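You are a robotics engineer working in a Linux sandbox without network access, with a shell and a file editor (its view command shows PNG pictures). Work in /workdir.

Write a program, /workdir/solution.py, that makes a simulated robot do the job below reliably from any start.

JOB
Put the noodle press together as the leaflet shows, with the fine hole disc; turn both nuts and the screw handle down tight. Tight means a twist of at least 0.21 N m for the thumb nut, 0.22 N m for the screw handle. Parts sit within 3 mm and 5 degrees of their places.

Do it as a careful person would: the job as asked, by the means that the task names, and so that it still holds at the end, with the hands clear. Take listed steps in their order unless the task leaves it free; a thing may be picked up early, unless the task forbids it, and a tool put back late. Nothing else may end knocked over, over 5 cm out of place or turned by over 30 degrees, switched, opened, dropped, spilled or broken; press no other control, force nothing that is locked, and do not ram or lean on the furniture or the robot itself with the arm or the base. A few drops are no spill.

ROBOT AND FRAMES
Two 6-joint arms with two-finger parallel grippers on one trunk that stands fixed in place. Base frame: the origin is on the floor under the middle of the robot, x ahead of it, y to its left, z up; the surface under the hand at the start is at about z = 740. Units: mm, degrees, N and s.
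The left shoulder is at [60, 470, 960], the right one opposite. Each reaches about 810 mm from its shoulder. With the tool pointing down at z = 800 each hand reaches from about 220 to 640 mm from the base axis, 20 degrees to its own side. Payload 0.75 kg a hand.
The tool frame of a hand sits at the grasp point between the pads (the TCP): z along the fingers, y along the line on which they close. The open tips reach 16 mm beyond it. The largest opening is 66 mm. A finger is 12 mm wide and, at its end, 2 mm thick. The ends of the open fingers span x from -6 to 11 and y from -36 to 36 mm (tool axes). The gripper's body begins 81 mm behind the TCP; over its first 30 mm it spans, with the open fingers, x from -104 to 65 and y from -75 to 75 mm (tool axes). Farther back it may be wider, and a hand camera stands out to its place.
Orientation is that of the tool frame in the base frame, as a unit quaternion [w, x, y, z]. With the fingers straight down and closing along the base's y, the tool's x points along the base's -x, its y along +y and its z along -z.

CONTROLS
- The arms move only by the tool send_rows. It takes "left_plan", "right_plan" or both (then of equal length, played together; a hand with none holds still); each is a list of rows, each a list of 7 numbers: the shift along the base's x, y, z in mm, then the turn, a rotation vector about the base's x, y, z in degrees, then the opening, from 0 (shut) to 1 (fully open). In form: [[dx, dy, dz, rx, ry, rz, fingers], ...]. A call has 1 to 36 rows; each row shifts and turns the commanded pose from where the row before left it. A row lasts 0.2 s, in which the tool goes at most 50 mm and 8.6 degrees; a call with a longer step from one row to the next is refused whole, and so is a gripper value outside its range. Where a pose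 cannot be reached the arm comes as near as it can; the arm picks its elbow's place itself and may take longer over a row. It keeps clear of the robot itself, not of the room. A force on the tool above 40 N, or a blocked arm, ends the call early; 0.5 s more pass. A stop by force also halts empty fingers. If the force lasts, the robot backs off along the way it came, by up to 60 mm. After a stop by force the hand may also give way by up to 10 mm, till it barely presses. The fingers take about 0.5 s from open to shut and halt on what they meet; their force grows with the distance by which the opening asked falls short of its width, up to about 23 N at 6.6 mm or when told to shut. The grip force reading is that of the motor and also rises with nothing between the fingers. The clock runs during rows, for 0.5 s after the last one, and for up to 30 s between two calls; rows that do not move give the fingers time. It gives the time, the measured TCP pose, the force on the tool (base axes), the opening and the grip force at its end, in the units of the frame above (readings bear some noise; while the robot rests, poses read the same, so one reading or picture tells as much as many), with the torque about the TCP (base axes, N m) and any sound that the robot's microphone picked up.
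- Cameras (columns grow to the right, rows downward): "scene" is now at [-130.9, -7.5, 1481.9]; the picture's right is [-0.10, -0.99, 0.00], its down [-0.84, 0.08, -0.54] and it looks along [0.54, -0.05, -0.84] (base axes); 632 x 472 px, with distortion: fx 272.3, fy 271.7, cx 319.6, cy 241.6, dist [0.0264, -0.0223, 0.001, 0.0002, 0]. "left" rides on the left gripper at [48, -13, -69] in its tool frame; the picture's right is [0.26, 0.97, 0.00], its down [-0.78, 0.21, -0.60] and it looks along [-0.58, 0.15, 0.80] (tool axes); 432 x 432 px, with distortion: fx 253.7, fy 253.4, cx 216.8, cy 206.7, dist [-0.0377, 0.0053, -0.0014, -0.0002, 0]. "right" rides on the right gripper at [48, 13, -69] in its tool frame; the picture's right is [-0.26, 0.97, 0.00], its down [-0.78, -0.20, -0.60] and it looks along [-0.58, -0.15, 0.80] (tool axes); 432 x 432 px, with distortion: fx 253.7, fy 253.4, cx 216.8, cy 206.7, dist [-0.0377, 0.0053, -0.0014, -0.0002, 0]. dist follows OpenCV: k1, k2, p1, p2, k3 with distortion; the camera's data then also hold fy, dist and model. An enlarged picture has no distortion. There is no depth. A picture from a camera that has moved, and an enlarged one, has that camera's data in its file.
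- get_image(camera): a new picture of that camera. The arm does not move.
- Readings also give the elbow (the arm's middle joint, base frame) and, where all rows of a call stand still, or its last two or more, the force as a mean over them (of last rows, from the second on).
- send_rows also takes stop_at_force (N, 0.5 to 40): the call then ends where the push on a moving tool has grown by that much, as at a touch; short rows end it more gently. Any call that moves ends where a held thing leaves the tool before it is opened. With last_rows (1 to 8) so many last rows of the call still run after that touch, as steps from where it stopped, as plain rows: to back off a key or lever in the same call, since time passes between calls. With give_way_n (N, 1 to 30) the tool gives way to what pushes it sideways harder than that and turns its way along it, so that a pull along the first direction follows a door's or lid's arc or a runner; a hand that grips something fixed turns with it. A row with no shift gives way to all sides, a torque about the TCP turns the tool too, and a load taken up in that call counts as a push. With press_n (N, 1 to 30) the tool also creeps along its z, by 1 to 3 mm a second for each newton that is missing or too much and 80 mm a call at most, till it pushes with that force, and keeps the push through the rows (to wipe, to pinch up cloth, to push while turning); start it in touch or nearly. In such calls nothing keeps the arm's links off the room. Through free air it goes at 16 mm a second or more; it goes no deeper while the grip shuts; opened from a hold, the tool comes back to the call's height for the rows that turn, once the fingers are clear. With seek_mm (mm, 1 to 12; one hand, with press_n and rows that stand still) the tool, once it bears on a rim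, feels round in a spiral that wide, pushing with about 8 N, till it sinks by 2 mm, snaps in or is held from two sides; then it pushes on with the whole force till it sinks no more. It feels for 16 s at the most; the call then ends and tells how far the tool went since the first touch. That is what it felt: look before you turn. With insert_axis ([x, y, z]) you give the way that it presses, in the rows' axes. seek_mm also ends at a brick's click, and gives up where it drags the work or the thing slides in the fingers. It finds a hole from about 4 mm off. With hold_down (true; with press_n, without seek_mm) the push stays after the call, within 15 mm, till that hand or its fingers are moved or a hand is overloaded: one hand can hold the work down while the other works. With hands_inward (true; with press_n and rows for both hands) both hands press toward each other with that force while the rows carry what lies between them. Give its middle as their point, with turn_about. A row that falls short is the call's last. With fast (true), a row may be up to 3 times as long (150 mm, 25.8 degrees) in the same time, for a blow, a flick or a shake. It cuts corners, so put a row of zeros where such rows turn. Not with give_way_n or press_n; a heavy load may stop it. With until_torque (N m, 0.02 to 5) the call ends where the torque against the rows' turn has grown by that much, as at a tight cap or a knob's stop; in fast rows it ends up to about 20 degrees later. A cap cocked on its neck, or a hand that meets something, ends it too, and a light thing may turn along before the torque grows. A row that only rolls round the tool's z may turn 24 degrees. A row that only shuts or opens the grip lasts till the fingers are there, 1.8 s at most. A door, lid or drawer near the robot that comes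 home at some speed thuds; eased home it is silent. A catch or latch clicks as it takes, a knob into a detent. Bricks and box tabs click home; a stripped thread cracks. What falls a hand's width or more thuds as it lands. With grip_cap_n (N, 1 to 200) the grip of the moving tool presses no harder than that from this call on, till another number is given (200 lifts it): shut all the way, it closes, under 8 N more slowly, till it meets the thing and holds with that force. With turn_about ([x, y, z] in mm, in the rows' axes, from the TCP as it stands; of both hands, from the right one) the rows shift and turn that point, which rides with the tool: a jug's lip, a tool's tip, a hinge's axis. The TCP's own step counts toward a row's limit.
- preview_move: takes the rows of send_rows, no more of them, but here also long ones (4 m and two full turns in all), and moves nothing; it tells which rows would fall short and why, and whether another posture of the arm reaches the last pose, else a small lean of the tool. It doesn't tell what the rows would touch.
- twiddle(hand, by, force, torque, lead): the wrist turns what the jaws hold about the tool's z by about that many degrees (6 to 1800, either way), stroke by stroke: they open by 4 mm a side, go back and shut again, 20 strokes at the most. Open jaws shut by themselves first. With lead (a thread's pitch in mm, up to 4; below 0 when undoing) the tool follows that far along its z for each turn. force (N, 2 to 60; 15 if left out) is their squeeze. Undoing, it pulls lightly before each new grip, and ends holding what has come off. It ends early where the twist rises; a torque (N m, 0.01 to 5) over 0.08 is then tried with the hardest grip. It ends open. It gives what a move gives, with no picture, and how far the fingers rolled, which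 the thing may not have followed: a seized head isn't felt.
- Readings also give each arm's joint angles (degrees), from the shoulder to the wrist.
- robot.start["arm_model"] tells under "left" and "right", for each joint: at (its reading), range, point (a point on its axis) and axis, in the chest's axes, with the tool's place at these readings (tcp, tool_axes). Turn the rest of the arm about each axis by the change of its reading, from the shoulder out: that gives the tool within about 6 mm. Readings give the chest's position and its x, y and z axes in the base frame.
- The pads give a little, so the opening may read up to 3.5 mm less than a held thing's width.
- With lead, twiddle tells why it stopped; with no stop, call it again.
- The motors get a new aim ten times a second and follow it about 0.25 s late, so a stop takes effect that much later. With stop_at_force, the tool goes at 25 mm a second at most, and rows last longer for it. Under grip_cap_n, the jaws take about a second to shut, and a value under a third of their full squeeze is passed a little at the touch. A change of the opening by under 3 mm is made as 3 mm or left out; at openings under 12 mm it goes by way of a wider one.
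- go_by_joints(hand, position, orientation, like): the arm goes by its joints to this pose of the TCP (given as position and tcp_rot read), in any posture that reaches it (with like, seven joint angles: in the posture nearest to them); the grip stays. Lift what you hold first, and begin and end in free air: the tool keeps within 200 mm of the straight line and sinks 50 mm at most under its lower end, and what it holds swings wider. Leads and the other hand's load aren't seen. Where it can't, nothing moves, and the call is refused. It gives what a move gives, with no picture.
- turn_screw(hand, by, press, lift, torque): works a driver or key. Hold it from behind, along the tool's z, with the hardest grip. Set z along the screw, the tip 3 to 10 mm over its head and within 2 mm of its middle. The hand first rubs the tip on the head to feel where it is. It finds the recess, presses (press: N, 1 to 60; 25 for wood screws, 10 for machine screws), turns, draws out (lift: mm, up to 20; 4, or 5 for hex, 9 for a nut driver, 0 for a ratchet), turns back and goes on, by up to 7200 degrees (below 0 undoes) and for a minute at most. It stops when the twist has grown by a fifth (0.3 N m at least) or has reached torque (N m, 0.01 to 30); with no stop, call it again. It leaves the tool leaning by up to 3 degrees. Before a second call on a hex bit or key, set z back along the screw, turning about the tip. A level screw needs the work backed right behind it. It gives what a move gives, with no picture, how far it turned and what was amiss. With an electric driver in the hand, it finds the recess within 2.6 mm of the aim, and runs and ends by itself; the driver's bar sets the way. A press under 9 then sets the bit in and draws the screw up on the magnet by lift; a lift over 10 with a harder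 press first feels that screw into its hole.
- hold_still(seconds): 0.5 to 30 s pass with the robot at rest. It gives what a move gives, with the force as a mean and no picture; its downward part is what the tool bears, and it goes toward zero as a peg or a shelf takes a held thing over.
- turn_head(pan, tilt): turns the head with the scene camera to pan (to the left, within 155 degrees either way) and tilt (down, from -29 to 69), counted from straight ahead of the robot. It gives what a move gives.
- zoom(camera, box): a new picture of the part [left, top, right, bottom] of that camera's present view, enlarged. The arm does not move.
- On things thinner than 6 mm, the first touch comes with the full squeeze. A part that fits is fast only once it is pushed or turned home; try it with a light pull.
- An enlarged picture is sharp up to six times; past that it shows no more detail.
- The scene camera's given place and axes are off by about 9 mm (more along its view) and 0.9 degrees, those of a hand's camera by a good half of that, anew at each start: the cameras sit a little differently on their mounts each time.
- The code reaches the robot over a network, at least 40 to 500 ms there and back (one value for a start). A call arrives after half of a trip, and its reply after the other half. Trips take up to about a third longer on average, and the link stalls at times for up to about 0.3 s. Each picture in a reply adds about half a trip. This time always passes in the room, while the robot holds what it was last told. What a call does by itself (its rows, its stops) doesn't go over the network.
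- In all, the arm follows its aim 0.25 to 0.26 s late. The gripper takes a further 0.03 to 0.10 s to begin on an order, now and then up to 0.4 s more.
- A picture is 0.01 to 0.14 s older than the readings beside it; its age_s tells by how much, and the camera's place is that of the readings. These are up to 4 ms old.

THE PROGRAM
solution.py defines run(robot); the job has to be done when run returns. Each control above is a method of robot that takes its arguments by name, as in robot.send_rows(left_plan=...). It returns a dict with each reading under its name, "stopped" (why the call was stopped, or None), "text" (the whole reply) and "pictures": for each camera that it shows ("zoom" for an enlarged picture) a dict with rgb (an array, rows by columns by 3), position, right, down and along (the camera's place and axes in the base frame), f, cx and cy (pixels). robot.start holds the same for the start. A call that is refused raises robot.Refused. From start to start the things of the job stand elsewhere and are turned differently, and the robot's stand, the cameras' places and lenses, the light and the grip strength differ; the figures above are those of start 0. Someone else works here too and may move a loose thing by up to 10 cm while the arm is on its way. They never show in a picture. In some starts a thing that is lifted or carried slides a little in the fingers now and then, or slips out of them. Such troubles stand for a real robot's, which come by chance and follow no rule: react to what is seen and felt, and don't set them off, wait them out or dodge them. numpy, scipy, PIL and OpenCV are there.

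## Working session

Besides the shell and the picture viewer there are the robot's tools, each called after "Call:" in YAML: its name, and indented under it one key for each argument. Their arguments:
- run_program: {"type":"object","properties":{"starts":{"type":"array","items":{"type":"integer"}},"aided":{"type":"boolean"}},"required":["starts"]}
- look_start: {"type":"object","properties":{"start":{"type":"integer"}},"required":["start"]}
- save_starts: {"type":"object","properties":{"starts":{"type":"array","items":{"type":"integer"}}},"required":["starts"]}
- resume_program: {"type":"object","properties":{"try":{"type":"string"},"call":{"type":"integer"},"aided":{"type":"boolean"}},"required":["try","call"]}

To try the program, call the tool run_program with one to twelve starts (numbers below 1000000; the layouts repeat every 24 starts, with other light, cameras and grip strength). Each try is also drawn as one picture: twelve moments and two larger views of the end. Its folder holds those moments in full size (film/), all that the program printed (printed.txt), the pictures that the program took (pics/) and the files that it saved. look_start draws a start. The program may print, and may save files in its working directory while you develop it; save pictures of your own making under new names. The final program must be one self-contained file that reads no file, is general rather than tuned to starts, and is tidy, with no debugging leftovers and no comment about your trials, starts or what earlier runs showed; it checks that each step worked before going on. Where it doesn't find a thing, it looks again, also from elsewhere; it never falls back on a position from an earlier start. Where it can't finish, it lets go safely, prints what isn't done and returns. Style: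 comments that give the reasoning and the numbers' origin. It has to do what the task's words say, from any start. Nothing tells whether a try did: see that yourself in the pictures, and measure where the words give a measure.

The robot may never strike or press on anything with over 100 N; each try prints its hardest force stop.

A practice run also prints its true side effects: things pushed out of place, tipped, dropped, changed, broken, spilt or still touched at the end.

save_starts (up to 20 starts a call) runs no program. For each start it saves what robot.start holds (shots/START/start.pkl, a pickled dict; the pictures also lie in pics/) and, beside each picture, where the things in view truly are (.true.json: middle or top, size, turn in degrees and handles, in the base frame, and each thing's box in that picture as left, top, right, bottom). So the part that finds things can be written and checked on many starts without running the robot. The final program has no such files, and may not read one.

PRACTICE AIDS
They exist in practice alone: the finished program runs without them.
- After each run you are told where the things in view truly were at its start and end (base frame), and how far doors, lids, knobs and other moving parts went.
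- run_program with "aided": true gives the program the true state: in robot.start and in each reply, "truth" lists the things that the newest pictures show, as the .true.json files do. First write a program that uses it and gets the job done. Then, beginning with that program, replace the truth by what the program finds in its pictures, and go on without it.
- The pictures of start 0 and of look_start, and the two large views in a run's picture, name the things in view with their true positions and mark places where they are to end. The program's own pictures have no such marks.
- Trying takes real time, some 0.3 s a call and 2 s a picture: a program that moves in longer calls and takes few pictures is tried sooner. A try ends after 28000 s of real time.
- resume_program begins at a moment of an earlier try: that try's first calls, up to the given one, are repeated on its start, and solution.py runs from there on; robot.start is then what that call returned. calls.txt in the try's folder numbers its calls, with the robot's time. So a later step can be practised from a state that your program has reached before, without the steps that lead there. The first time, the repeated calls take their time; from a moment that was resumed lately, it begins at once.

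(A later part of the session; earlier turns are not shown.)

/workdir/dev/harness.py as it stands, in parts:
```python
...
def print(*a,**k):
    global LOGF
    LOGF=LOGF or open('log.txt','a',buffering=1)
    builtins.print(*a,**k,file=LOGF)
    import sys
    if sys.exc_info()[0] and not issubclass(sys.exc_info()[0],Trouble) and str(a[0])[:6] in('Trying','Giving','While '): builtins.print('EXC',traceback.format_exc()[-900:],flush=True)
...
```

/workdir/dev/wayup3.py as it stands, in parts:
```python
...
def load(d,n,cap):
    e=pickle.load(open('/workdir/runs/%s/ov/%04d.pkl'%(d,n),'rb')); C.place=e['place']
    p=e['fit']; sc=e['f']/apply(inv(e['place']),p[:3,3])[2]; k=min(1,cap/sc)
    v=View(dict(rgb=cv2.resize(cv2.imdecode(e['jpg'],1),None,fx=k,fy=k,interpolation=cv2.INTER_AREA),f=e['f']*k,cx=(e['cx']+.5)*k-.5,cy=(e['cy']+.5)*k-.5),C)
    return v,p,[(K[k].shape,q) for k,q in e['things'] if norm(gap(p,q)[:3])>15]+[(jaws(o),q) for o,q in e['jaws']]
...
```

```bash
cd /workdir && sed -n 2105,2635p solution.py
```

```text
    later = Planner(rig, thing, layout_after(rig, frame, haul.path[-1], [thing]))
    return Planner(rig, thing).aside([haul.arm], onward)


# ---------------------------------------------------------------- taking and putting

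def check_way_up(rig, arm, thing):
    """From afar, a nut or the bar looks much the same either way up; from near, one of the two fits better."""
    def merit(fit):
        return fit.merit * min(1, 0.5 + colour_share(view, colours(view), thing.kind, fit.place)[0])

    view = rig.picture(arm.camera, thing)
    doubt = rig.belief.expect(thing, arm.camera)[1] + np.diag(np.square([2, 2, 2, 3, 3, 2]))
    starts = [thing.place] + [thing.place @ turned_about(pose(), z * UP, (180, 0, 0))
                              for z in (thing.shape.middle[2], thing.kind.bulk[0, 2])]
    same, *overs = (locate(view, thing.shape, start, doubt, rig.blockers(view, thing)) for start in starts)
    over = max(overs, key=merit)
    if merit(over) > max(merit(same), 0.5):
        thing.put(None, over.place, [2, 2, 1, 2, 2, 2])
        raise Trouble(f"the {thing.name} lies the other way up")


def approach(rig, arm, thing, grip):
    """Brings the open fingers round a thing, looking again as they come nearer."""
    def over(height):
        tool = thing.place @ grip.hold
        return shifted(tool, height * way_out(tool, grip.backward))

    rig.travel(arm, arm.reach(over(60)))
    if thing.moved and thing.parent is None and thing.kind in FROM_BELOW:
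        check_way_up(rig, arm, thing)
    rig.confirm(arm.camera, thing)
    arm.glide(over(30), 12)
    rig.confirm(arm.camera, thing)
    for _ in range(3):
        arm.settle(over(16), -10 * way_out(arm.place, grip.backward))
        rig.confirm(arm.camera, thing)
        if norm(gap(arm.place, over(16))[:2]) < 1:
            break
    arm.glide(over(0), 5)


def holds(arm, width):
    """The pads give, so the opening reads up to 3.5 mm less than the width that they hold."""
    return max(width - 4.5, 0.4) < arm.reading("opening") < width + 2


def look_at_load(rig, arm):
    """Finds how the thing lies in the fingers. It may have slid along the pads, or swung between them."""
    thing = arm.load
    if not holds(arm, arm.held.width):
        rig.forget(thing)
        raise Trouble(f"the {thing.name} is no longer in the fingers")
    for doubt in (1, 4):
        thing.loosen([doubt, 0.2, doubt, doubt, 2 * doubt, doubt / 2], arm.place)
        if rig.look(arm.camera, thing):
            return
    view, pads = arm.camera.shoot(), apply(arm.place, (2, 0, 9))
    doubt, blockers = np.diag(np.square([4, 4, 4, 5, 5, 5])), rig.blockers(view, thing)
    starts = [turned_about(thing.place, pads, angle * arm.place[:3, 1]) for angle in range(-90, 91, 10)]
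    starts += [shifted(thing.place, -slid * UP) for slid in (8, 16, 24)]
    fits = [locate(view, thing.shape, start, doubt, blockers) for start in starts]
    # A pose in which little of the thing shows fits too easily.
    best = max(fits, key=lambda fit: fit.merit * (fit.count > 0.4 * max(other.count for other in fits)))
    if best.merit < 0.5:
        raise Trouble(f"the {thing.name} is not as it should be in the fingers")
    thing.put(arm, best.place, [3, 1, 3, 2, 4, 2], arm.place)
    rig.observe(view, thing, start=best.place)


def as_planned(arm, hold):
    """Whether the held thing lies within 4 mm and 8 degrees of this hold."""
    return norm(gap(arm.load.place @ hold, arm.place) * (1, 1, 1, 0.5, 0.5, 0.5)) < 4


def grasp(rig, arm, thing, grip):
    arm.grip(grip.opening)
    approach(rig, arm, thing, grip)
    if thing.kind is DISC and hole_count(arm.camera.shoot(thing.outline), thing) < FEW_HOLES:
        raise WrongDisc("that is not the fine hole disc")
    if lowest_tip(arm.place, grip.opening) < TABLE + 1:
        arm.push(shifted(arm.place, -2.5 * UP))
    arm.grip(0)
    if not holds(arm, grip.width):
        raise Trouble(f"the fingers missed the {thing.name}")
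    # Closing draws the thing to the middle between the fingers.
    thing.put(arm, thing.place, [1, 1.5, 1, 2, 2, 1], arm.place)
    arm.load, arm.held, thing.raised, thing.refuted = thing, grip, 0.0, []
    arm.relax()


def pick(rig, arm, thing, grip):
    if arm.load is thing:
        return
    # What has toppled is held off its middle, so it is lifted till it would hang free if it swung.
    height = HOVER if grip.backward else 60 if thing.toppled else 25
    rig.park(rig.other(arm))
    grasp(rig, arm, thing, grip)
    start = shifted(arm.place, arm.overreach(arm.place, thing.kind))
    if norm(gap(arm.place, start)) > 3:
        arm.glide(shifted(start, 3 * UP), 5)
    # Under a load the stretched arm sags by up to 2 cm; each move makes up for what the last one lacked.
    lifted = shifted(start, height * UP)
    for _ in range(3):
        arm.glide(lifted, 6)
        if gap(arm.place, lifted)[2] < (4 if grip.backward else 8):
            break
    if gap(arm.place, lifted)[2] > 20:
        let_go(arm, None, thing.place, flat(3, 3))
        raise Trouble(f"the {arm.hand} hand does not lift the {thing.name}")
    look_at_load(rig, arm)


def turn_over(rig, thing):
    """Takes a thing that lies upside down, and passes it to the other hand, which so has it the right way up."""
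    takes = sorted(Planner(rig, thing, choice=FROM_BELOW[thing.kind]).options(rig.arms), key=rating)
    arm, grip = next(((arm, grip) for _, arm, grip in takes if meeting(rig, thing, arm, grip.hold)[2]), (None, None))
    if grip:
        pick(rig, arm, thing, grip)
        _, tool, grip = meeting(rig, thing, arm, arm.hold.hold)
    if not grip:
        raise Trouble(f"the {thing.name} cannot be turned over")
    rig.travel(arm, arm.reach(tool))
    look_at_load(rig, arm)
    arm.rest()
    grasp(rig, rig.other(arm), thing, grip)
    arm.load = None
    arm.grip(released(arm.held))
    arm.glide(shifted(arm.place, 50 * way_out(arm.place, True)), 6)
    look_at_load(rig, rig.other(arm))
    rig.park(arm)


def let_go(arm, parent, place, sigma):
    """Opens the fingers; the thing is then taken to lie at that place."""
    arm.relax()
    arm.load.put(parent, place, sigma)
    arm.load = None
    arm.grip(released(arm.held))


def misfit(thing, seat):
    """How far a thing is from its seat: sideways, in height, and in tilt."""
    off = inv(seat.place) @ thing.place
    return norm(off[:2, 3]), off[2, 3], tilt_of(off)


def seated(thing, seat):
    aside, height, tilt = misfit(thing, seat)
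    # The tilt of a flat thing is seen only to some degrees, but one that is cocked also stands high.
    return thing.parent is seat.parent and aside < 3 and -5 < height < 3 and tilt < 7


def inspect(rig, arm, thing, doubt, views=1):
    """Finds how a thing sits on the frame, in so many pictures from farther off and from different sides."""
    frame, seen = thing.root, 0
    for arm, rolls in itertools.product((arm, rig.other(arm)), ((-30, 0, 30), (-150, -120, 120, 150), (-90, -60, 60, 90))):
        if seen == views:
            break
        rig.park(rig.other(arm))
        q = rig.vantage(arm, thing.outline, 230, rolls, but=thing)
        if q is not None:
            rig.travel(arm, q)
            arm.grip(WIDEST)
            rig.confirm(arm.camera, frame)
            thing.loosen(np.multiply(doubt, not seen))
            seen += thing in rig.look(arm.camera, frame, thing, points=thing.outline)
    if not seen:
        rig.forget(thing)
        raise Trouble(f"the {thing.name} is not where it was put")


def lay_down(rig, arm, seat):
    """Puts the held thing on the table."""
    thing = arm.load
    rig.travel(arm, arm.reach(seat.way(inv(thing.local))[0]))
    look_at_load(rig, arm)
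    _, hover, down = seat.way(inv(thing.local))
    arm.glide(hover, 8)
    for depth in (4, 9):
        if arm.push(shifted(down, -depth * UP))[2] < -2.5:
            break
    if misfit(thing, seat)[1] > 8:
        raise Trouble(f"something lies where the {thing.name} was to go")
    let_go(arm, None, shifted(seat.place, gap(seat.place, thing.place)[:3] * (1, 1, 0)), flat(3, 3))
    arm.glide(shifted(arm.place, 30 * way_out(arm.place)), 8)
    rig.confirm(arm.camera, thing)


def set_down(rig, arm):
    """Lowers what the hand holds, however that hangs, on the freest spot within reach, till it touches."""
    thing, obstacles = arm.load, rig.obstacles(arm)
    # It may fall over, so the spots are well inside the table's edge and the scene camera's view.
    spots = grid(np.arange(rig.near + 110, 580, 35), np.arange(-420, 421, 35), [TABLE + 10])
    for spot in sorted(spots, key=lambda spot: -obstacles.room(np.array([[*spot, 0]]), table=False, enough=130)):
        for roll in (0, 90, -90):
            tool = upright(*spot, bearing(spot - arm.link.shoulder) + roll) @ aimed((0, 0, 0), 0)
            height = min(apply(tool @ thing.local, thing.kind.balls[:, :3])[:, 2].min(), lowest_tip(tool, WIDEST))
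            way = [shifted(tool, (TABLE + by - height) * UP) for by in (70, *range(20, -21, -5))]
            if arm.strain([way[0], way[4]], obstacles, load=thing.kind) < 3:
                rig.travel(arm, arm.reach(way[0]))
                for tool in way[1:]:
                    if arm.push(tool, 5)[2] < -5:
                        break
                let_go(arm, None, thing.place, flat(10, 10))
                arm.glide(way[0], 8)
                rig.forget(thing)
                return
    raise Trouble(f"there is no room to put the {thing.name} down")


def bring(rig, arm, seat):
    """Carries the held thing to just over the rim of its seat."""
    def way():
        return seat.way(inv(arm.load.local))

    hold = inv(arm.load.local)
    rig.travel(arm, arm.reach(way()[0]))
    look_at_load(rig, arm)
    if not as_planned(arm, hold) and np.isinf(Planner(rig, arm.load).strain(arm, arm.hold, seat)):
        raise Trouble(f"the {arm.load.name} has slid in the fingers")
    for k in range(1, len(way()) - 1):
        rig.confirm(arm.camera, seat.parent.root)
        arm.glide(way()[k], 10)
    rig.confirm(arm.camera, seat.parent.root)


def line_up(rig, arm, seat, within):
    """Brings the held thing to rest over the rim, true to a picture that shows it together with its seat."""
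    def hover():
        return seat.way(inv(thing.local))[-2]

    thing = arm.load
    # What counts is the part of it that meets the rim: for the bar, that is its two ends.
    rim = [(-STUD, 0, 0), (STUD, 0, 0)] if thing.kind is BAR else [(0, 0, 0)]
    for _ in range(5):
        arm.settle(hover(), within=min(within, 0.7))
        thing.loosen([0.3, 0.1, 0.3, 0.2, 0.5, 0.2], arm.place)
        points = np.r_[thing.outline, thing.outline - (HOVER + 12) * UP, [seat.place[:3, 3]]]
        seen = rig.look(arm.camera, seat.parent, thing, points=points)
        if thing not in seen:
            look_at_load(rig, arm)
        if seat.parent not in seen:  # a nut hides all of the frame that is near it
            rig.confirm(arm.camera, seat.parent.root)
        off = apply(thing.place, rim) - apply(hover() @ thing.local, rim)
        if np.linalg.norm(off[:, :2], axis=1).max() < within:
            break


def lower(rig, arm, seat, within):
    """Lowers the held thing into its seat. Where it is caught on the rim, it is lifted and lined up again: as seen
    from other sides, if a roll of the wrist gives those, and then a little to each side in turn."""
    def height():
        return (arm.place - seat.way(inv(arm.load.local))[-1])[2, 3]

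    beyond = 4 if seat.plumb else 0 if seat.drop else 2
    aims = [seat.turned(arm.load.kind, angle) for angle in ((0, 70, -70) if seat.plumb else (0, 0))]
    aims += [seat._replace(local=shifted(seat.local, aside)) for aside in ring_of(1.5 * within, 0, 5)[[0, 2, 4, 1, 3]]]
    for aim in aims:
        if arm.solve(aim.way(inv(arm.load.local))[-2], arm.goal) is None:
            continue
        line_up(rig, arm, aim, within)
        start, depth = arm.place, height()
        # The joints are soft, about 0.6 N a millimetre, so a few millimetres beyond a touch press but lightly.
        for down in [down for down in (HOVER + 7, HOVER + 12) if down < depth] + [depth + beyond]:
            if arm.push(shifted(start, -down * UP))[2] < -9:
                break
        if seat.plumb:  # caught on top of its thread, it may have slid up between the pads
            look_at_load(rig, arm)
        if height() < 4.5:
            return
        arm.push(start)
    raise Trouble(f"the {arm.load.name} does not go in")


def tamp(rig, arm, disc, seat):
    """A disc may wedge aslant in the ring. A fingertip on its high edge tips it flat; which edge that is
    hardly shows from above, so each side is pressed in turn."""
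    def tips(turn, spot):
        tool = pose(turn=turn) @ aimed((0, 0, 0), 0, x=3.2)
        return shifted(tool, apply(seat.place, spot) - lowest_tip(tool, 0) * UP)

    spots, obstacles = ring_of(15, 4, 6), Obstacles(rig.layout(but=[disc]))
    turns = [rot((0, 0, yaw)) @ rot((0, tilt, 0)) for yaw in range(0, 360, 20) for tilt in (0, -15, 15, -30, 30)]
    strain, turn = min(((arm.strain([tips(turn, spot + 24 * UP) for spot in spots], obstacles, 0, 8), turn)
                        for turn in turns), key=rating)
    if np.isfinite(strain):
        rig.park(rig.other(arm))
        rig.travel(arm, arm.reach(tips(turn, 70 * UP)))
        arm.grip(0)
        rig.confirm(arm.camera, seat.parent)
        for spot in spots:
            arm.settle(tips(turn, spot + 26 * UP), within=1.5)
            arm.push(tips(turn, spot))
            arm.push(tips(turn, spot + 26 * UP), 6)
        disc.put(seat.parent, seat.place, flat(0.5))


def see_to(rig, arm, thing, seat, views):
    """Takes a better look at a part that does not seem to sit right."""
    if thing.kind is DISC:
        tamp(rig, arm, thing, seat)
    inspect(rig, arm, thing, [2, 2, 3, 4, 4, 1], views)


def insert(rig, arm, seat, within):
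    """Lowers the held thing, which is over the rim of its seat, lets go and sees how it sits."""
    thing = arm.load
    lower(rig, arm, seat, within)
    if seat.plumb:
        # A nut or the screw stays on the start of its thread, with the fingers round it.
        let_go(arm, seat.parent, thing.place, [1.5, 1.5, 2, 3, 3, 0.5])
    elif seat.sideways:
        let_go(arm, seat.parent, seat.place, flat(2, 0.5))
        arm.glide(shifted(arm.place, 45 * way_out(arm.place, True)), 5)
    else:
        let_go(arm, seat.parent, seat.place, [1.5, 1.5, 2, 3, 3, 0.5])
        arm.glide(shifted(arm.place, 25 * way_out(arm.place)), 6)
        rig.confirm(arm.camera, thing.root)
        if not (rig.look(arm.camera, thing) and seated(thing, seat)):
            see_to(rig, arm, thing, seat, views=1)


def centre(rig, arm, dish, seat, within, allowed):
    """Nothing guides the dish to the middle of the base, and it may shift as the fingers open. So it is measured
    from two sides, and taken again till it lies within allowed, which grows with each try."""
    for allowed in (*np.linspace(allowed, 2.4, 4), np.inf):
        inspect(rig, arm, dish, flat(2.5), views=2)
        options = list(Planner(rig, dish).options(rig.arms)) if allowed < misfit(dish, seat)[0] < 20 else []
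        if not options:
            return
        _, arm, grip = min(options, key=rating)
        pick(rig, arm, dish, grip)
        insert(rig, arm, seat.turned(DISH, yaw_of(dish.place) - yaw_of(seat.place)), within)


def pull(rig, frame, haul, stretch):
    """Pinches the post and pulls the frame along one stretch, leg by leg, or till the post creeps in the fingers."""
    def post(place):
        return apply(place, (haul.post, 0, PINCH))

    def before(distance):
        return shifted(hold, post(frame.place) - post(stretch[0]) + distance * way_off(hold))

    def check(good, mishap):
        # The fingers are wedges: the deeper the post of 14 mm lies between them, the less their opening reads.
        if not (good and 6 < arm.reading("opening") < 16):
            raise Trouble(mishap)

    arm, hold = haul.arm, pinch(rig, haul, frame, stretch)[1]
    if hold is None:
        raise Trouble("the fingers do not get at the frame's post")
    arm.grip(36)
    rig.travel(arm, arm.reach(before(55)))
    rig.confirm(arm.camera, frame)
    arm.settle(before(28), -10 * way_off(hold), within=1.5)
    rig.confirm(arm.camera, frame)
    arm.glide(before(0), 5)
    try:
        arm.grip(0)
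        check(True, "the fingers missed the post")
        start, lag = shifted(arm.place, -post(frame.place)), np.zeros(3)
        for place in [*stretch[2:-1:2], *stretch[-1:] * 4]:
            was = arm.place
            # The frame takes up to 25 N, under which the soft arm trails its command by up to 10 cm.
            # Each leg allows for the last one's lag.
            lag = arm.push(shifted(start, post(place) + lag), 5) * (1, 1, 0)
            frame.local = towed(frame.place, haul.post, gap(was, arm.place)[:3] * (1, 1, 0))
            frame.loosen([3, 3, 1, 1, 1, 3])
            rig.confirm(arm.camera, frame)
            check(tilt_of(frame.place) < 6 and norm(lag) < 125, "the frame does not follow")
            crept = (apply(arm.place, (2, 0, TIP - BITE)) - post(frame.place)) @ way_off(hold)
            if not -14 < crept < 7 or norm(post(frame.place) - post(stretch[-1])) < 6:
                break
    finally:
        arm.relax()
        arm.grip(36)
        arm.glide(shifted(arm.place, 45 * way_off(hold)), 8)
        frame.put(None, FRAME.lying(*frame.place[:2, 3], yaw_of(frame.place)), flat(4, 3))
    rig.confirm(arm.camera, frame)


def drag(rig, frame, haul):
    """Takes the frame along a haul's path, with a new hold on its post for each stretch."""
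    post = (haul.post, 0, PINCH)
    track = np.array([apply(place, post) for place in haul.path])
    rig.park(rig.other(haul.arm))
    for _ in range(10):
        path = [frame.place]
        for point in track[cdist(track, [apply(frame.place, post)]).argmin() + 1:]:
            path.append(towed(path[-1], haul.post, (point - apply(path[-1], post)) * (1, 1, 0)))
        if len(path) < 2 + workable(haul.arm, frame.place, 8):
            return
        pull(rig, frame, haul, stretches(path)[0])
    raise Trouble("the frame does not follow")


# ---------------------------------------------------------------- screwing home

# grip is how the fingers take it from above, lift how far they rise to go back round it, and tight the twist asked for.
Thread = collections.namedtuple("Thread", "pitch grip lift tight")
THREADS = {NUT: Thread(1.25, GRIPS[NUT][0]._replace(opening=42), 0, 0.21),
           SCREW: Thread(1.75, Grip(aimed(HANDLE, 6, x=0), 18, 38, 0, True), 24, 0.22)}
ROLL = 158.0  # how far the wrist is turned either way


def fold(rig, arm, frame):
    """Swings the held screw in line with the fingers."""
    screw = arm.load
    for _ in range(3):
        if in_line(screw.local):
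            return
        strain, way = folding(arm, frame, screw.local, rig.obstacles(arm))
        if np.isinf(strain):
            break
        rig.travel(arm, arm.reach(way[0]))
        look_at_load(rig, arm)
        rig.confirm(arm.camera, frame)
        way = folding(arm, frame, screw.local, rig.obstacles(arm))[1]
        arm.glide(way[1], 8)
        try:
            arm.follow([arm.reach(tool, arm.goal) for tool in way[2:-2]], learn=0)
        finally:
            arm.glide(way[-2], 5)
        handle = apply(screw.place, HANDLE)
        screw.put(arm, turned_about(screw.place, handle, swing(screw.place[:3, 2], UP)), [1.5, 0.5, 1, 1, 4, 1],
                  pose(handle, arm.place[:3, :3]))
        arm.glide(way[-1], 10)
        look_at_load(rig, arm)
    if not in_line(screw.local):
        raise Trouble("the screw does not swing upright in the fingers")


def over_thread(arm, thing):
    """The tool's pose for a stroke: upright over the thing, with the wrist wound back as far as it can be."""
    tool = thing.place @ THREADS[thing.kind].grip.hold
    tool = turned_about(tool, apply(tool, (0, 0, 10)), swing(tool[:3, 2], -UP))
    q = arm.link.inverse(tool)
    if q is None:
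        raise Trouble(f"the {arm.hand} hand does not reach the {thing.name}")
    # The handle can be taken again after each half turn, a nut at any turn.
    room = q[5] - arm.errors[5] + ROLL
    return tool @ spun(-room + (room % 180 if thing.kind is SCREW else 0))


def look_at_thread(rig, arm, thing, seat):
    """Tells whether the thing is seen. If not at once, the frame may have shifted, or the thing sit cocked."""
    for doubt in ([0.4, 0.4, 1, 0.5, 0.5, 5], [1.5, 1.5, 2, 6, 6, 10]):
        thing.loosen(doubt)
        if thing in rig.look(arm.camera, seat.parent, thing, points=np.r_[thing.outline, [seat.place[:3, 3]]]):
            return True
        rig.confirm(arm.camera, seat.parent)
    return False


def take_again(rig, arm, thing, seat):
    """Winds the open hand back and shuts it on the thing."""
    thread = THREADS[thing.kind]
    if norm(gap(arm.place, over_thread(arm, thing))[:2]) > 12:
        rig.travel(arm, arm.reach(shifted(over_thread(arm, thing), 45 * UP)))
        rig.confirm(arm.camera, seat.parent)
    else:
        if thread.lift:
            arm.glide(shifted(arm.place, thread.lift * UP), 10)
        arm.roll(arm.reach(over_thread(arm, thing))[5], fast=True)
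    arm.grip(thread.grip.opening)
    seen = look_at_thread(rig, arm, thing, seat)
    # The joints sag and creep, so the hand is set right for each stroke.
    tool = over_thread(arm, thing)
    if gap(tool, arm.place)[2] > 12:
        if norm(gap(arm.place, tool)[:2]) > 2:
            arm.settle(shifted(tool, 22 * UP), within=1.0)
        arm.glide(tool, 6)
    if norm(gap(arm.place, tool) * (1, 1, 0.4, 0.5, 0.5, 0.1)) > (3 if thread.lift else 1.5):
        arm.settle(tool, within=1.0)
    arm.rest()
    arm.grip(0)
    if not holds(arm, thread.grip.width):
        if not seen:
            rig.forget(thing)
        raise Trouble(f"the fingers missed the {thing.name} on its thread")


def tighten(arm, idle):
    """Turns on by small steps, and gives the greatest twist beyond the idle one. At about 0.35 N m the pads slip
    and begin to creep off sideways, so it ends at 0.31, or when the twist falls. Under 0.24 a fall only means
    that they pass over one of a nut's ribs."""
    most = 0.0
    for _ in range(12):
        arm.follow([arm.goal + (0, 0, 0, 0, 0, turn) for turn in (1.5, 3)], learn=0)
        most = max(most, arm.twist - idle)
        if most > 0.31 or most > max(0.24, arm.twist - idle + 0.1):
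            break
    arm.relax()
    return most


def screw_home(rig, arm, thing, seat):
    """Turns a thing that stands on its thread down, stroke by stroke, till it is tight."""
    thread, idle, twists, heights = THREADS[thing.kind], [0.06], [], []
    rig.park(rig.other(arm))
    # A nut takes about 7 strokes, the screw 12. The twist is read to some 0.03 N m, hence the margin.
    for _ in range(24):
        take_again(rig, arm, thing, seat)
        # A stop takes a quarter of a second, so the last turns are made slowly.
        start = arm.q[5]
        heights.append(misfit(thing, seat)[1])
        near = heights[-1] < thread.pitch * (ROLL - start) / 360 + 1.8
        if arm.roll(ROLL, learn=0, fast=not near, until_torque=0.1 if near else 0.2):
            twists.append(tighten(arm, np.median(idle)))
        else:
            idle.append(arm.twist)
        turn = arm.q[5] - start
        # The stroke sets it straight on its thread, even if it sat cocked.
        height = max(heights[-1] - thread.pitch * turn / 360, 0)
        thing.put(seat.parent, seat.place @ upright(0, 0, height, yaw_of(thing.local) - turn), [0.4, 0.4, 0.7, 1, 1, 2])
        arm.grip(thread.grip.opening)
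        stuck = len(heights) > 8 and heights[-9] - heights[-1] < 1
        if max(twists, default=0) > thread.tight + 0.07 or len(twists) == 4 or stuck:
            break
    arm.glide(shifted(arm.place, 30 * UP), 8)
    look_at_thread(rig, arm, thing, seat)
    if not seated(thing, seat):
        raise Trouble(f"the {thing.name} does not go down its thread")
    if max(twists, default=0) < thread.tight:
        raise Trouble(f"the {thing.name} is not tight")


# ---------------------------------------------------------------- the job

class Job:
```

```bash
cd /workdir && sed -n 2635,2991p solution.py
```

```text
class Job:
    def __init__(self, robot):
        self.rig = Rig(robot)
        new = functools.partial(Thing, self.rig.belief)
        self.leaflet, self.frame, self.block = new(LEAFLET), new(FRAME), new(BLOCK)
        self.dish, self.barrel, self.piston, self.bar, self.screw = map(new, (DISH, BARREL, PISTON, BAR, SCREW))
        self.discs = [new(DISC, raised=STAND_TOP), new(DISC, raised=STAND_TOP)]
        self.nuts = [new(NUT, "first nut"), new(NUT, "second nut")]
        # Large things are searched for first: a small one may fit a part of a large one.
        self.loose = [self.frame, self.bar, self.dish, self.screw, self.barrel, self.block, self.piston,
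                      *self.discs, *self.nuts]
        self.done = []

    def pending(self):
        """The parts still to go on, in the leaflet's order, each with its seat and how closely it is lined up
        (a third of its play)."""
        frame = self.frame
        steps = [(self.dish, Seat(frame, pose((0, 0, BASE_TOP)), lift=50, drop=0.5, sideways=92), 0.8),
                 # The fingers do not fit into the ring beside the disc, so it is let go where it was lined up.
                 (self.discs[0], Seat(frame, pose((0, 0, LEDGE)), 15, 60, drop=15 + HOVER), 0.7),
                 (self.barrel, Seat(frame, pose((0, 0, LEDGE + 3)), 12, 50), 1.0),
                 (self.piston, Seat(self.barrel, pose(), 60, 25), 0.6),
                 (self.bar, Seat(frame, pose((0, 0, BAR_SEAT)), 30, 20), 0.7),
                 # The nuts and the screw slide on freely; only their last 7 and 10 mm are turned.
                 (self.nuts[0], Seat(frame, pose((-STUD, 0, NUT_SEAT)), 16, 12, drop=7, plumb=True), 0.6),
                 (self.nuts[1], Seat(frame, pose((STUD, 0, NUT_SEAT)), 16, 12, drop=7, plumb=True), 0.6),
                 (self.screw, Seat(frame, pose((0, 0, BOSS_TOP - 57)), 57, 10, drop=10, plumb=True), 0.8)]
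        return [step for step in steps if step[0] not in self.done]

    # ---- looking

    def overview(self):
        return self.rig.head.panorama(np.r_[grid(*ZONE.T, (TABLE, TABLE + 100)), [[850, 0, TABLE + 290]]])

    def wake(self):
        """Finds the things, and how the arms and cameras truly stand to them."""
        rig = self.rig
        for arm in rig.arms:
            arm.follow(arm.eased([arm.goal, PARK]))
        view = self.overview()
        rig.discover(view, [self.leaflet], np.array([[560, -350], [900, 350]]))
        rig.discover(view, self.loose)
        rig.near = near_edge(view)
        self.discs.sort(key=lambda disc: -hole_count(view, disc) if disc in rig.things else -FEW_HOLES)
        for arm in rig.arms:
            with contextlib.suppress(Trouble):  # every later picture adds to the calibration, too
                self.calibrate(arm)
        for disc in [disc for disc in self.discs if disc in rig.things]:
            stand = Thing(rig.belief, STAND)
            stand.put(None, STAND.lying(*disc.place[:2, 3]), flat(2))
            rig.things.append(stand)

    def calibrate(self, arm):
        """Ties the hand's camera to its fingers, and both to the table, by pictures from several poses."""
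        rig = self.rig
        rig.park(rig.other(arm))
        rig.travel(arm, np.array([-35 * np.sign(arm.link.shoulder[1]), -10, 100, 0, 90, 0]))
        for opening in (10, 33, WIDEST):
            arm.grip(opening)
            rig.observe(View(arm.camera.enlarge((40, 90), (382, 432)), arm.camera), arm)
        for rolls in ((-30, 0, 30), (-120, -90, 90, 120)) if self.frame in rig.things else ():
            q = rig.vantage(arm, apply(self.frame.place, [(0, 0, 80)]), 330, rolls, but=self.frame)
            if q is not None:
                rig.travel(arm, q)
                view = arm.camera.shoot()
                for thing in sorted(rig.things, key=lambda thing: thing is not self.frame):
                    if arm.camera.sees(thing.outline)[1].mean() > 0.7:
                        rig.observe(view, thing)

    def survey(self):
        """Checks where everything stands, since someone may have moved it, and searches for what is missing."""
        def in_doubt(thing):
            if thing not in rig.things:
                return True
            thing.loosen(flat(0.7, 0.5))
            whole = len(Trace(view, thing.shape, thing.place, whole=True))
            return not rig.observe(view, thing) and rig.shown(view, thing) > 0.6 * whole

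        rig = self.rig
        for arm in rig.arms:
            rig.park(arm)
        view = self.overview()
        # The frame is never hidden, and where it is missed, nothing else can be judged.
        if in_doubt(self.frame):
            rig.forget(self.frame)
            self.frame.refuted = []
            rig.discover(view, [self.frame])
        if self.frame not in rig.things:
            self.sweep(self.frame, 420)
        rig.discover(view, [thing for thing in self.loose[1:] if thing.parent is None and in_doubt(thing)])
        rig.ghosts = []

    def look_from_afar(self, points, distance):
        """A picture of these points from the nearer free hand that gets a sight of them; None if neither does."""
        rig = self.rig
        for arm in sorted(rig.arms, key=lambda arm: norm(points[0] - arm.link.shoulder)):
            q = None if arm.load else rig.vantage(arm, points, distance)
            if q is not None:
                rig.park(rig.other(arm))
                rig.travel(arm, q)
                arm.grip(WIDEST)
                return arm.camera.shoot()
        return None

    def sweep(self, thing, distance=300):
        """Searches the table with the hands' cameras, beginning where the thing was last."""
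        rig = self.rig
        spots = [thing.middle * (1, 1, 0) + TABLE * UP, *grid((330, 480, 630), range(-450, 451, 180), [TABLE])]
        for spot in sorted(spots, key=lambda spot: norm(spot - thing.middle)):
            view = self.look_from_afar(spot + ring_of(40, 15), distance)
            if view:
                rig.discover(view, [thing])
            if thing in rig.things:
                # A print on the leaflet or an edge of something else may fit by chance, but not from two places.
                view = self.look_from_afar(thing.outline, 0.8 * distance)
                if view is None or rig.observe(view, thing):
                    return
                rig.forget(thing)
        raise Trouble(f"the {thing.name} is not to be found")

    def seek(self, thing, seat):
        """Finds a part that the scene camera does not show on the table: it may have dropped into its seat."""
        rig, last = self.rig, thing.place
        place = shifted(seat.turned(thing.kind, yaw_of(last) - yaw_of(seat.place)).place, seat.drop * seat.plumb * UP)
        view = self.look_from_afar(apply(place, thing.kind.balls[:, :3]), 230)
        if view and rig.observe(view, self.frame):
            thing.put(seat.parent, place, [3, 3, 4, 4, 4, 10])
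            # The empty ring has edges much like those of a disc, but not its colour.
            empty = thing.kind is DISC and colour_share(view, colours(view), DISC, thing.place)[0] < 0.3
            if not empty and rig.observe(view, thing, least=0.55):
                rig.things.append(thing)
                return
            thing.put(None, last, np.zeros(6))
        self.sweep(thing)

    # ---- building

    def at_hand(self, thing):
        """Whether a part lies on the table, ready to be taken."""
        return thing in self.rig.things and thing.parent is None and not thing.upside_down

    def movable(self, but=None):
        return [thing for thing, _, _ in self.pending() if self.at_hand(thing) and thing.kind is not DISC and thing is not but]

    def shift(self, move):
        pick(self.rig, move.arm, move.thing, move.grip)
        lay_down(self.rig, move.arm, move.seat)

    def able(self):
        return [arm for arm in self.rig.arms if workable(arm, self.frame.place)]

    def nearest(self):
        return min(self.able() or self.rig.arms, key=lambda arm: norm(self.frame.middle - arm.link.shoulder))

    def next_move(self, thing, seat):
        """The move that brings the thing to its seat or nearer to that; None if there is none."""
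        arms = self.able() if seat.plumb else self.rig.arms
        return Planner(self.rig, thing).route(seat, arms) or make_room(self.rig, thing, seat, arms, self.movable(but=thing))

    def rehearse(self, haul=None):
        """Plans the rest of the job, after a haul if one is given, without moving. Gives the number of parts that
        would be left over and the cost of the moves up to there."""
        def suppose(move):
            move.thing.parent, move.thing.local = move.seat.parent, move.seat.local
            # Each time that a part is laid down is a risk, most of all for the thin disc.
            costs.append(move.cost + (0 if move.seat.parent else 8 if move.thing.kind is DISC else 2))

        rig, steps, costs = self.rig, self.pending(), [haul.cost if haul else 0]
        saved = [(thing, thing.parent, thing.local) for thing in rig.things]
        try:
            for thing in haul.in_way if haul else ():
                move = out_of_way(rig, self.frame, haul, thing)
                if not move:
                    return len(steps), np.inf
                suppose(move)
            self.frame.local = haul.path[-1] if haul else self.frame.local
            for k, (thing, seat, _) in enumerate(steps):
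                for _ in range(4):
                    move = self.at_hand(thing) and self.next_move(thing, seat)
                    if not move:
                        break
                    suppose(move)
                if self.at_hand(thing) or seat.plumb and not self.able():
                    return len(steps) - k, sum(costs)
            return 0, sum(costs)
        finally:
            for thing, parent, local in saved:
                thing.parent, thing.local = parent, local

    def haul(self):
        """Pulls the frame elsewhere, after clearing its way, if the job cannot be finished where it stands and gets
        farther there. Tells whether it did."""
        rig, best = self.rig, ((self.rehearse()[0], -np.inf), None)
        for arm in rig.arms if best[0][0] else ():
            whole = 0
            for haul in itertools.islice(choice_of_hauls(rig, arm, self.frame, self.movable()), 12):
                outcome = self.rehearse(haul)
                best, whole = min(best, (outcome, haul), key=rating), whole + (outcome[0] == 0)
                if whole == 2:
                    break
        haul = best[1]
        if haul:
            for thing in haul.in_way:
                move = out_of_way(rig, self.frame, haul, thing)
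                if not move:
                    raise Trouble(f"the {thing.name} is in the frame's way")
                self.shift(move)
            self.doubt_dish()
            drag(rig, self.frame, haul)
        return bool(haul)

    def doubt_dish(self):
        """The dish stands loose on the base, so it is measured again whenever that may have shaken it."""
        self.done = [thing for thing in self.done if thing is not self.dish]

    def carry(self, move, within):
        """Takes a part to its seat."""
        rig, thing, arm = self.rig, move.thing, move.arm
        pick(rig, arm, thing, move.grip)
        if thing is self.screw:
            fold(rig, arm, self.frame)
        if not as_planned(arm, move.grip.hold):
            move = Planner(rig, thing).direct(move.seat, [arm])
        if not move:
            raise Trouble(f"the {thing.name} does not get to its place as it lies in the fingers")
        bring(rig, arm, move.seat)
        insert(rig, arm, move.seat, within)

    def fetch(self, thing, seat, within):
        """Makes one move toward getting the thing into its seat; gives the arm that has put it there, if one has."""
        held = thing.parent in self.rig.arms
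        if thing.kind in FROM_BELOW and thing.upside_down:
            turn_over(self.rig, thing)
            return None
        # The frame is best pulled near while it is bare.
        if not held and not (self.done and self.able()) and self.haul():
            return None
        move = self.next_move(thing, seat)
        if move and move.seat.parent:
            self.carry(move, within)
            return move.arm
        if held and not (move and move.thing is thing):
            self.put_aside(thing.parent)
        elif move:
            self.shift(move)
        elif not self.haul():
            if thing.parent is None:  # it may not lie as it seemed to from afar
                self.rig.forget(thing)
                self.sweep(thing)
            raise Trouble(f"neither hand gets the {thing.name} to its place")
        return None

    def advance(self, thing, seat, within):
        """Gets on with one step; tells whether the thing is now in its seat, and tight if it screws."""
        def entered():
            """Whether the thing is in its seat, or lacks only being turned down or centred."""
            aside, _, tilt = misfit(thing, seat)
            nearly = seat.plumb and aside < 4 or seat.sideways and aside < 20 and tilt < 4
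            return seated(thing, seat) or thing.parent is seat.parent and nearly

        rig = self.rig
        for arm in rig.arms:
            if arm.load not in (None, thing):
                self.put_aside(arm)
        if thing not in rig.things:
            self.seek(thing, seat)
        if thing.parent is seat.parent and not (seat.plumb or seat.sideways):
            inspect(rig, self.nearest(), thing, [1, 1, 2, 2, 2, 1])  # it got there by way of a mishap
        if thing.parent is seat.parent and not entered():
            see_to(rig, self.nearest(), thing, seat, views=2)
        if not entered():
            arm = self.fetch(thing, seat, within)
            if arm is None:
                return False
            if not entered():
                raise Trouble(f"the {thing.name} does not sit right")
        elif seat.plumb and not self.able():
            if not self.haul():
                raise Trouble("the frame cannot be brought within reach")
            return False
        else:
            arm = self.nearest()
        if seat.plumb:
            screw_home(rig, arm, thing, seat)
        elif seat.sideways:
            # Half of the 3 mm allowed, or two thirds once other parts are in the way of the hand.
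            centre(rig, arm, thing, seat, within, 2.0 if self.done else 1.5)
        if not seated(thing, seat):
            raise Trouble(f"the {thing.name} is off its place")
        if thing is self.bar:  # it lies level on the posts, with 0.75 mm of play round the studs
            thing.put(seat.parent, seat.place, flat(0.4, 0.3))
        return True

    def build(self):
        """Works on the first step that is not done, till all are or one has gone wrong a dozen times."""
        mishaps = collections.Counter()
        for _ in range(70):
            if not self.pending():
                return
            thing, seat, within = self.pending()[0]
            try:
                self.recover(afresh=mishaps[thing] % 3 == 2)
                self.survey()
                if self.advance(thing, seat, within):
                    self.done.append(thing)
                    if thing is self.screw:
                        self.doubt_dish()
            except Exception as trouble:  # a fit that fails numerically is no worse than a step that fails
                mishaps[thing] += 1
                if mishaps[thing] == 12:
                    raise
                print(f"Trying again, as {trouble}.")
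                for arm in self.rig.arms:
                    arm.shunned = np.r_[arm.shunned, [arm.q]]
                if isinstance(trouble, WrongDisc):
                    self.discs.reverse()

    # ---- when something goes wrong

    def put_aside(self, arm):
        """Lays what a hand holds on a free spot, so that it can be taken afresh."""
        move = Planner(self.rig, arm.load).aside([arm], lambda place: 0)
        if move:
            with contextlib.suppress(Trouble):
                lay_down(self.rig, arm, move.seat)
        if arm.load:
            set_down(self.rig, arm)

    def recover(self, afresh):
        """After a mishap: opens the hands that hold nothing, and if asked, puts down what the others hold."""
        for arm in self.rig.arms:
            if arm.load and not holds(arm, arm.held.width):
                self.rig.forget(arm.load)
            if arm.load and afresh:
                self.put_aside(arm)
            elif not arm.load and arm.order == 0:
                arm.grip(min(arm.opening + 12, WIDEST))

    def leave(self):
        """Leaves the hands empty and clear."""
        for act in (lambda: self.recover(afresh=True), *(functools.partial(self.rig.park, arm) for arm in self.rig.arms)):
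            try:
                act()
            except Exception as trouble:
                print(f"While clearing the hands: {trouble}.")


def run(robot):
    job = Job(robot)
    try:
        job.wake()
        job.build()
    except Exception as trouble:  # whatever it is, the hands still have to let go safely
        print(f"Giving up, as {trouble}.")
    job.leave()
    undone = [thing.name for thing, _, _ in job.pending()]
    print("Not done: " + ", ".join(undone) if undone else "The press is put together, and the nuts and the screw are tight.")
```

View /workdir/runs/051_start15/film.png

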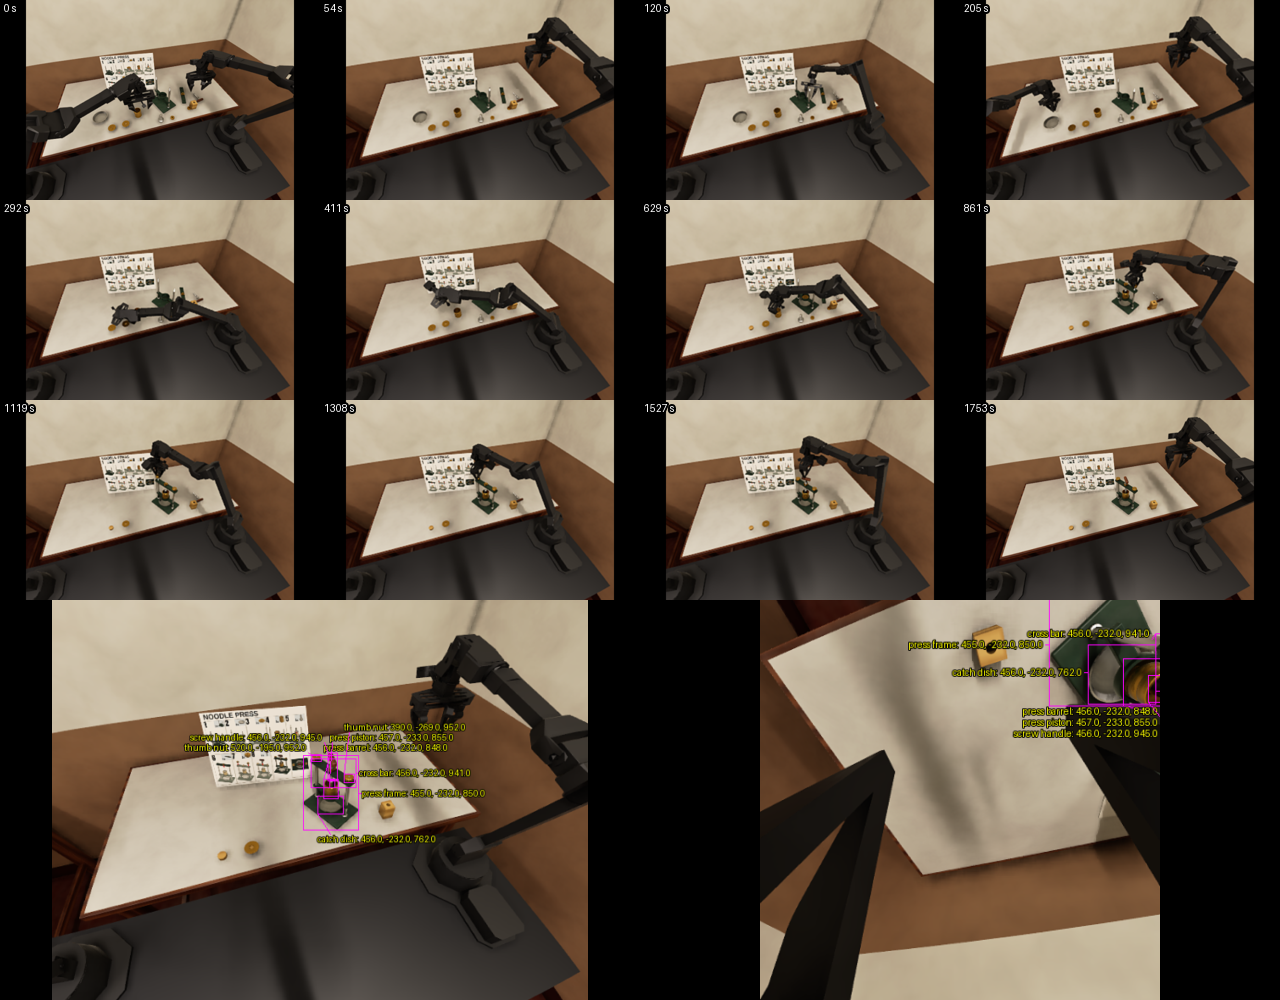

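```bash
cd /workdir && ls runs/051_start15/pics | head -5; ls runs/051_start15/pics | sed 's/^[0-9]*_//' | sort | uniq -c; python3 - <<'E'
import json,os
d='/workdir/runs/051_start15'
calls=[(int(l.split()[0]),float(l.split()[1]),l.split()[3]) for l in open(d+'/calls.txt') if l[0].isdigit()]
out=[];prev=None
for n,t,name in calls:
    f=d+'/pics/%03d_zoom.json'%n
    if name=='zoom' and os.path.exists(f):
        j=json.load(open(f)); p=j['position']
        k='S' if p[2]>1400 else 'H'
        if k=='S':
            if prev!='S': out.append('\n[%d %.0fs scene]'%(n,t))
        else: out.append('%d:%.0fs(%d,%d,%d)'%(n,t,*p))
        prev=k
print(' '.join(out))
E
```

```text
000_left.json
000_left.png
000_right.json
000_right.png
000_scene.json
      1 left.json
      1 left.png
      1 right.json
      1 right.png
      1 scene.json
      1 scene.png
    352 zoom.json
    352 zoom.png

[4 9s scene] 25:48s(266,309,1132) 35:64s(316,-273,1127) 40:77s(316,-273,1128) 42:78s(333,-252,1128) 45:79s(515,-359,1126) 
[48 81s scene] 67:139s(450,-251,933) 71:141s(412,-251,924) 74:142s(403,-265,923) 
[81 168s scene] 98:205s(369,202,876) 
[106 223s scene] 125:257s(496,239,841) 131:260s(490,242,850) 
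[149 302s scene] 185:370s(416,136,867) 
[203 416s scene] 217:444s(371,70,831) 228:467s(389,65,810) 232:477s(358,-61,862) 233:477s(358,-61,862) 235:478s(360,-58,813) 237:479s(388,-110,807) 239:480s(408,-143,803) 244:490s(406,-141,802) 256:515s(300,-146,907) 260:521s(552,-329,1034) 
[264 539s scene] 288:590s(356,165,857) 294:595s(357,164,863) 299:598s(480,-243,991) 300:598s(480,-243,990) 302:599s(475,-239,929) 325:644s(475,-243,957) 
[329 654s scene] 342:669s(372,-49,911) 344:670s(366,-49,884) 347:671s(367,-48,869) 358:691s(369,-49,876) 363:698s(398,-224,945) 
[377 724s scene] 391:733s(273,-197,932) 403:752s(276,-202,898) 405:760s(399,-242,1041) 406:760s(399,-242,1041) 408:762s(402,-242,1019) 418:780s(402,-246,977) 
[421 784s scene] 435:799s(468,-380,893) 437:801s(461,-383,859) 446:819s(417,-247,1075) 449:830s(412,-247,1057) 452:832s(413,-246,1057) 460:851s(413,-247,1050) 
[465 864s scene] 477:895s(349,-273,890) 483:906s(346,-273,846) 503:946s(346,-285,1055) 556:1056s(443,-275,1039) 562:1059s(443,-274,1041) 571:1078s(444,-275,1039) 586:1106s(442,-276,1035) 596:1117s(402,-222,1072) 
[598 1119s scene] 644:1238s(542,-241,1064) 652:1258s(540,-242,1056) 718:1411s(573,-201,1041) 755:1475s(572,-201,1039) 
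[772 1508s scene] 826:1612s(505,-266,1094) 890:1725s(422,-263,1090) 898:1734s(422,-262,1094)
```

```bash
cd /workdir && sed -n 128,222p runs/051_start15/calls.txt | tr '\n' ';'; ls runs/051_start15/film; python3 - <<'E'
import cv2,numpy as np,glob
fs=sorted(glob.glob('/workdir/runs/051_start15/film/*.png'))
print(fs)
ims=[cv2.imread(f) for f in fs[4:6]]
ims=[cv2.resize(i[130:380,120:560],None,fx=2.4,fy=2.4,interpolation=cv2.INTER_CUBIC) for i in ims]
cv2.imwrite('/tmp/a.png',np.vstack(ims))
E
```

```text
128 258.7 s zoom;129 259.2 s zoom;130 259.6 s zoom;131 260.0 s zoom;132 260.5 s zoom;133 260.9 s zoom;134 268.9 s send_rows;135 276.9 s send_rows;136 280.1 s send_rows;137 280.4 s zoom;138 281.9 s send_rows;139 282.2 s zoom;140 283.8 s send_rows;141 285.0 s send_rows;142 287.2 s send_rows;143 289.4 s send_rows;144 292.4 s send_rows;145 294.8 s send_rows;146 297.6 s send_rows;147 300.9 s send_rows;148 301.9 s send_rows;149 302.2 s zoom;150 305.7 s send_rows;151 306.7 s send_rows;152 308.9 s send_rows;153 312.1 s send_rows;154 315.3 s send_rows;155 317.7 s send_rows;156 320.9 s send_rows;157 323.2 s send_rows;158 326.4 s send_rows;159 326.7 s zoom;160 328.3 s send_rows;161 329.5 s send_rows;162 332.3 s send_rows;163 335.5 s send_rows;164 338.7 s send_rows;165 340.8 s send_rows;166 343.7 s send_rows;167 347.0 s send_rows;168 350.1 s send_rows;169 350.4 s zoom;170 351.7 s send_rows;171 353.1 s send_rows;172 354.6 s send_rows;173 362.6 s send_rows;174 365.8 s send_rows;175 366.1 s zoom;176 366.5 s zoom;177 367.0 s zoom;178 367.5 s zoom;179 367.9 s zoom;180 368.4 s zoom;181 368.8 s zoom;182 369.2 s zoom;183 369.7 s zoom;184 370.1 s zoom;185 370.5 s zoom;186 371.0 s zoom;187 383.2 s send_rows;188 383.6 s zoom;189 385.5 s send_rows;190 385.8 s zoom;191 389.1 s send_rows;192 392.3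 s send_rows;193 392.6 s zoom;194 394.7 s send_rows;195 396.1 s send_rows;196 397.7 s send_rows;197 400.4 s send_rows;198 401.8 s send_rows;199 402.1 s zoom;200 410.7 s send_rows;201 414.7 s send_rows;202 415.0 s zoom;203 415.8 s zoom;204 418.2 s send_rows;205 418.5 s zoom;206 421.3 s send_rows;207 421.6 s zoom;208 423.9 s send_rows;209 424.2 s zoom;210 427.5 s send_rows;211 430.5 s send_rows;212 433.5 s send_rows;213 433.9 s zoom;214 437.5 s send_rows;215 440.5 s send_rows;216 443.6 s send_rows;217 443.9 s zoom;218 445.9 s send_rows;219 447.5 s send_rows;220 449.4 s send_rows;221 452.2 s send_rows;222 454.9 s send_rows;00_0s.png
01_54s.png
02_120s.png
03_205s.png
04_292s.png
05_411s.png
06_629s.png
07_861s.png
08_1119s.png
09_1308s.png
10_1527s.png
11_1753s.png
['/workdir/runs/051_start15/film/00_0s.png', '/workdir/runs/051_start15/film/01_54s.png', '/workdir/runs/051_start15/film/02_120s.png', '/workdir/runs/051_start15/film/03_205s.png', '/workdir/runs/051_start15/film/04_292s.png', '/workdir/runs/051_start15/film/05_411s.png', '/workdir/runs/051_start15/film/06_629s.png', '/workdir/runs/051_start15/film/07_861s.png', '/workdir/runs/051_start15/film/08_1119s.png', '/workdir/runs/051_start15/film/09_1308s.png', '/workdir/runs/051_start15/film/10_1527s.png', '/workdir/runs/051_start15/film/11_1753s.png']
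```

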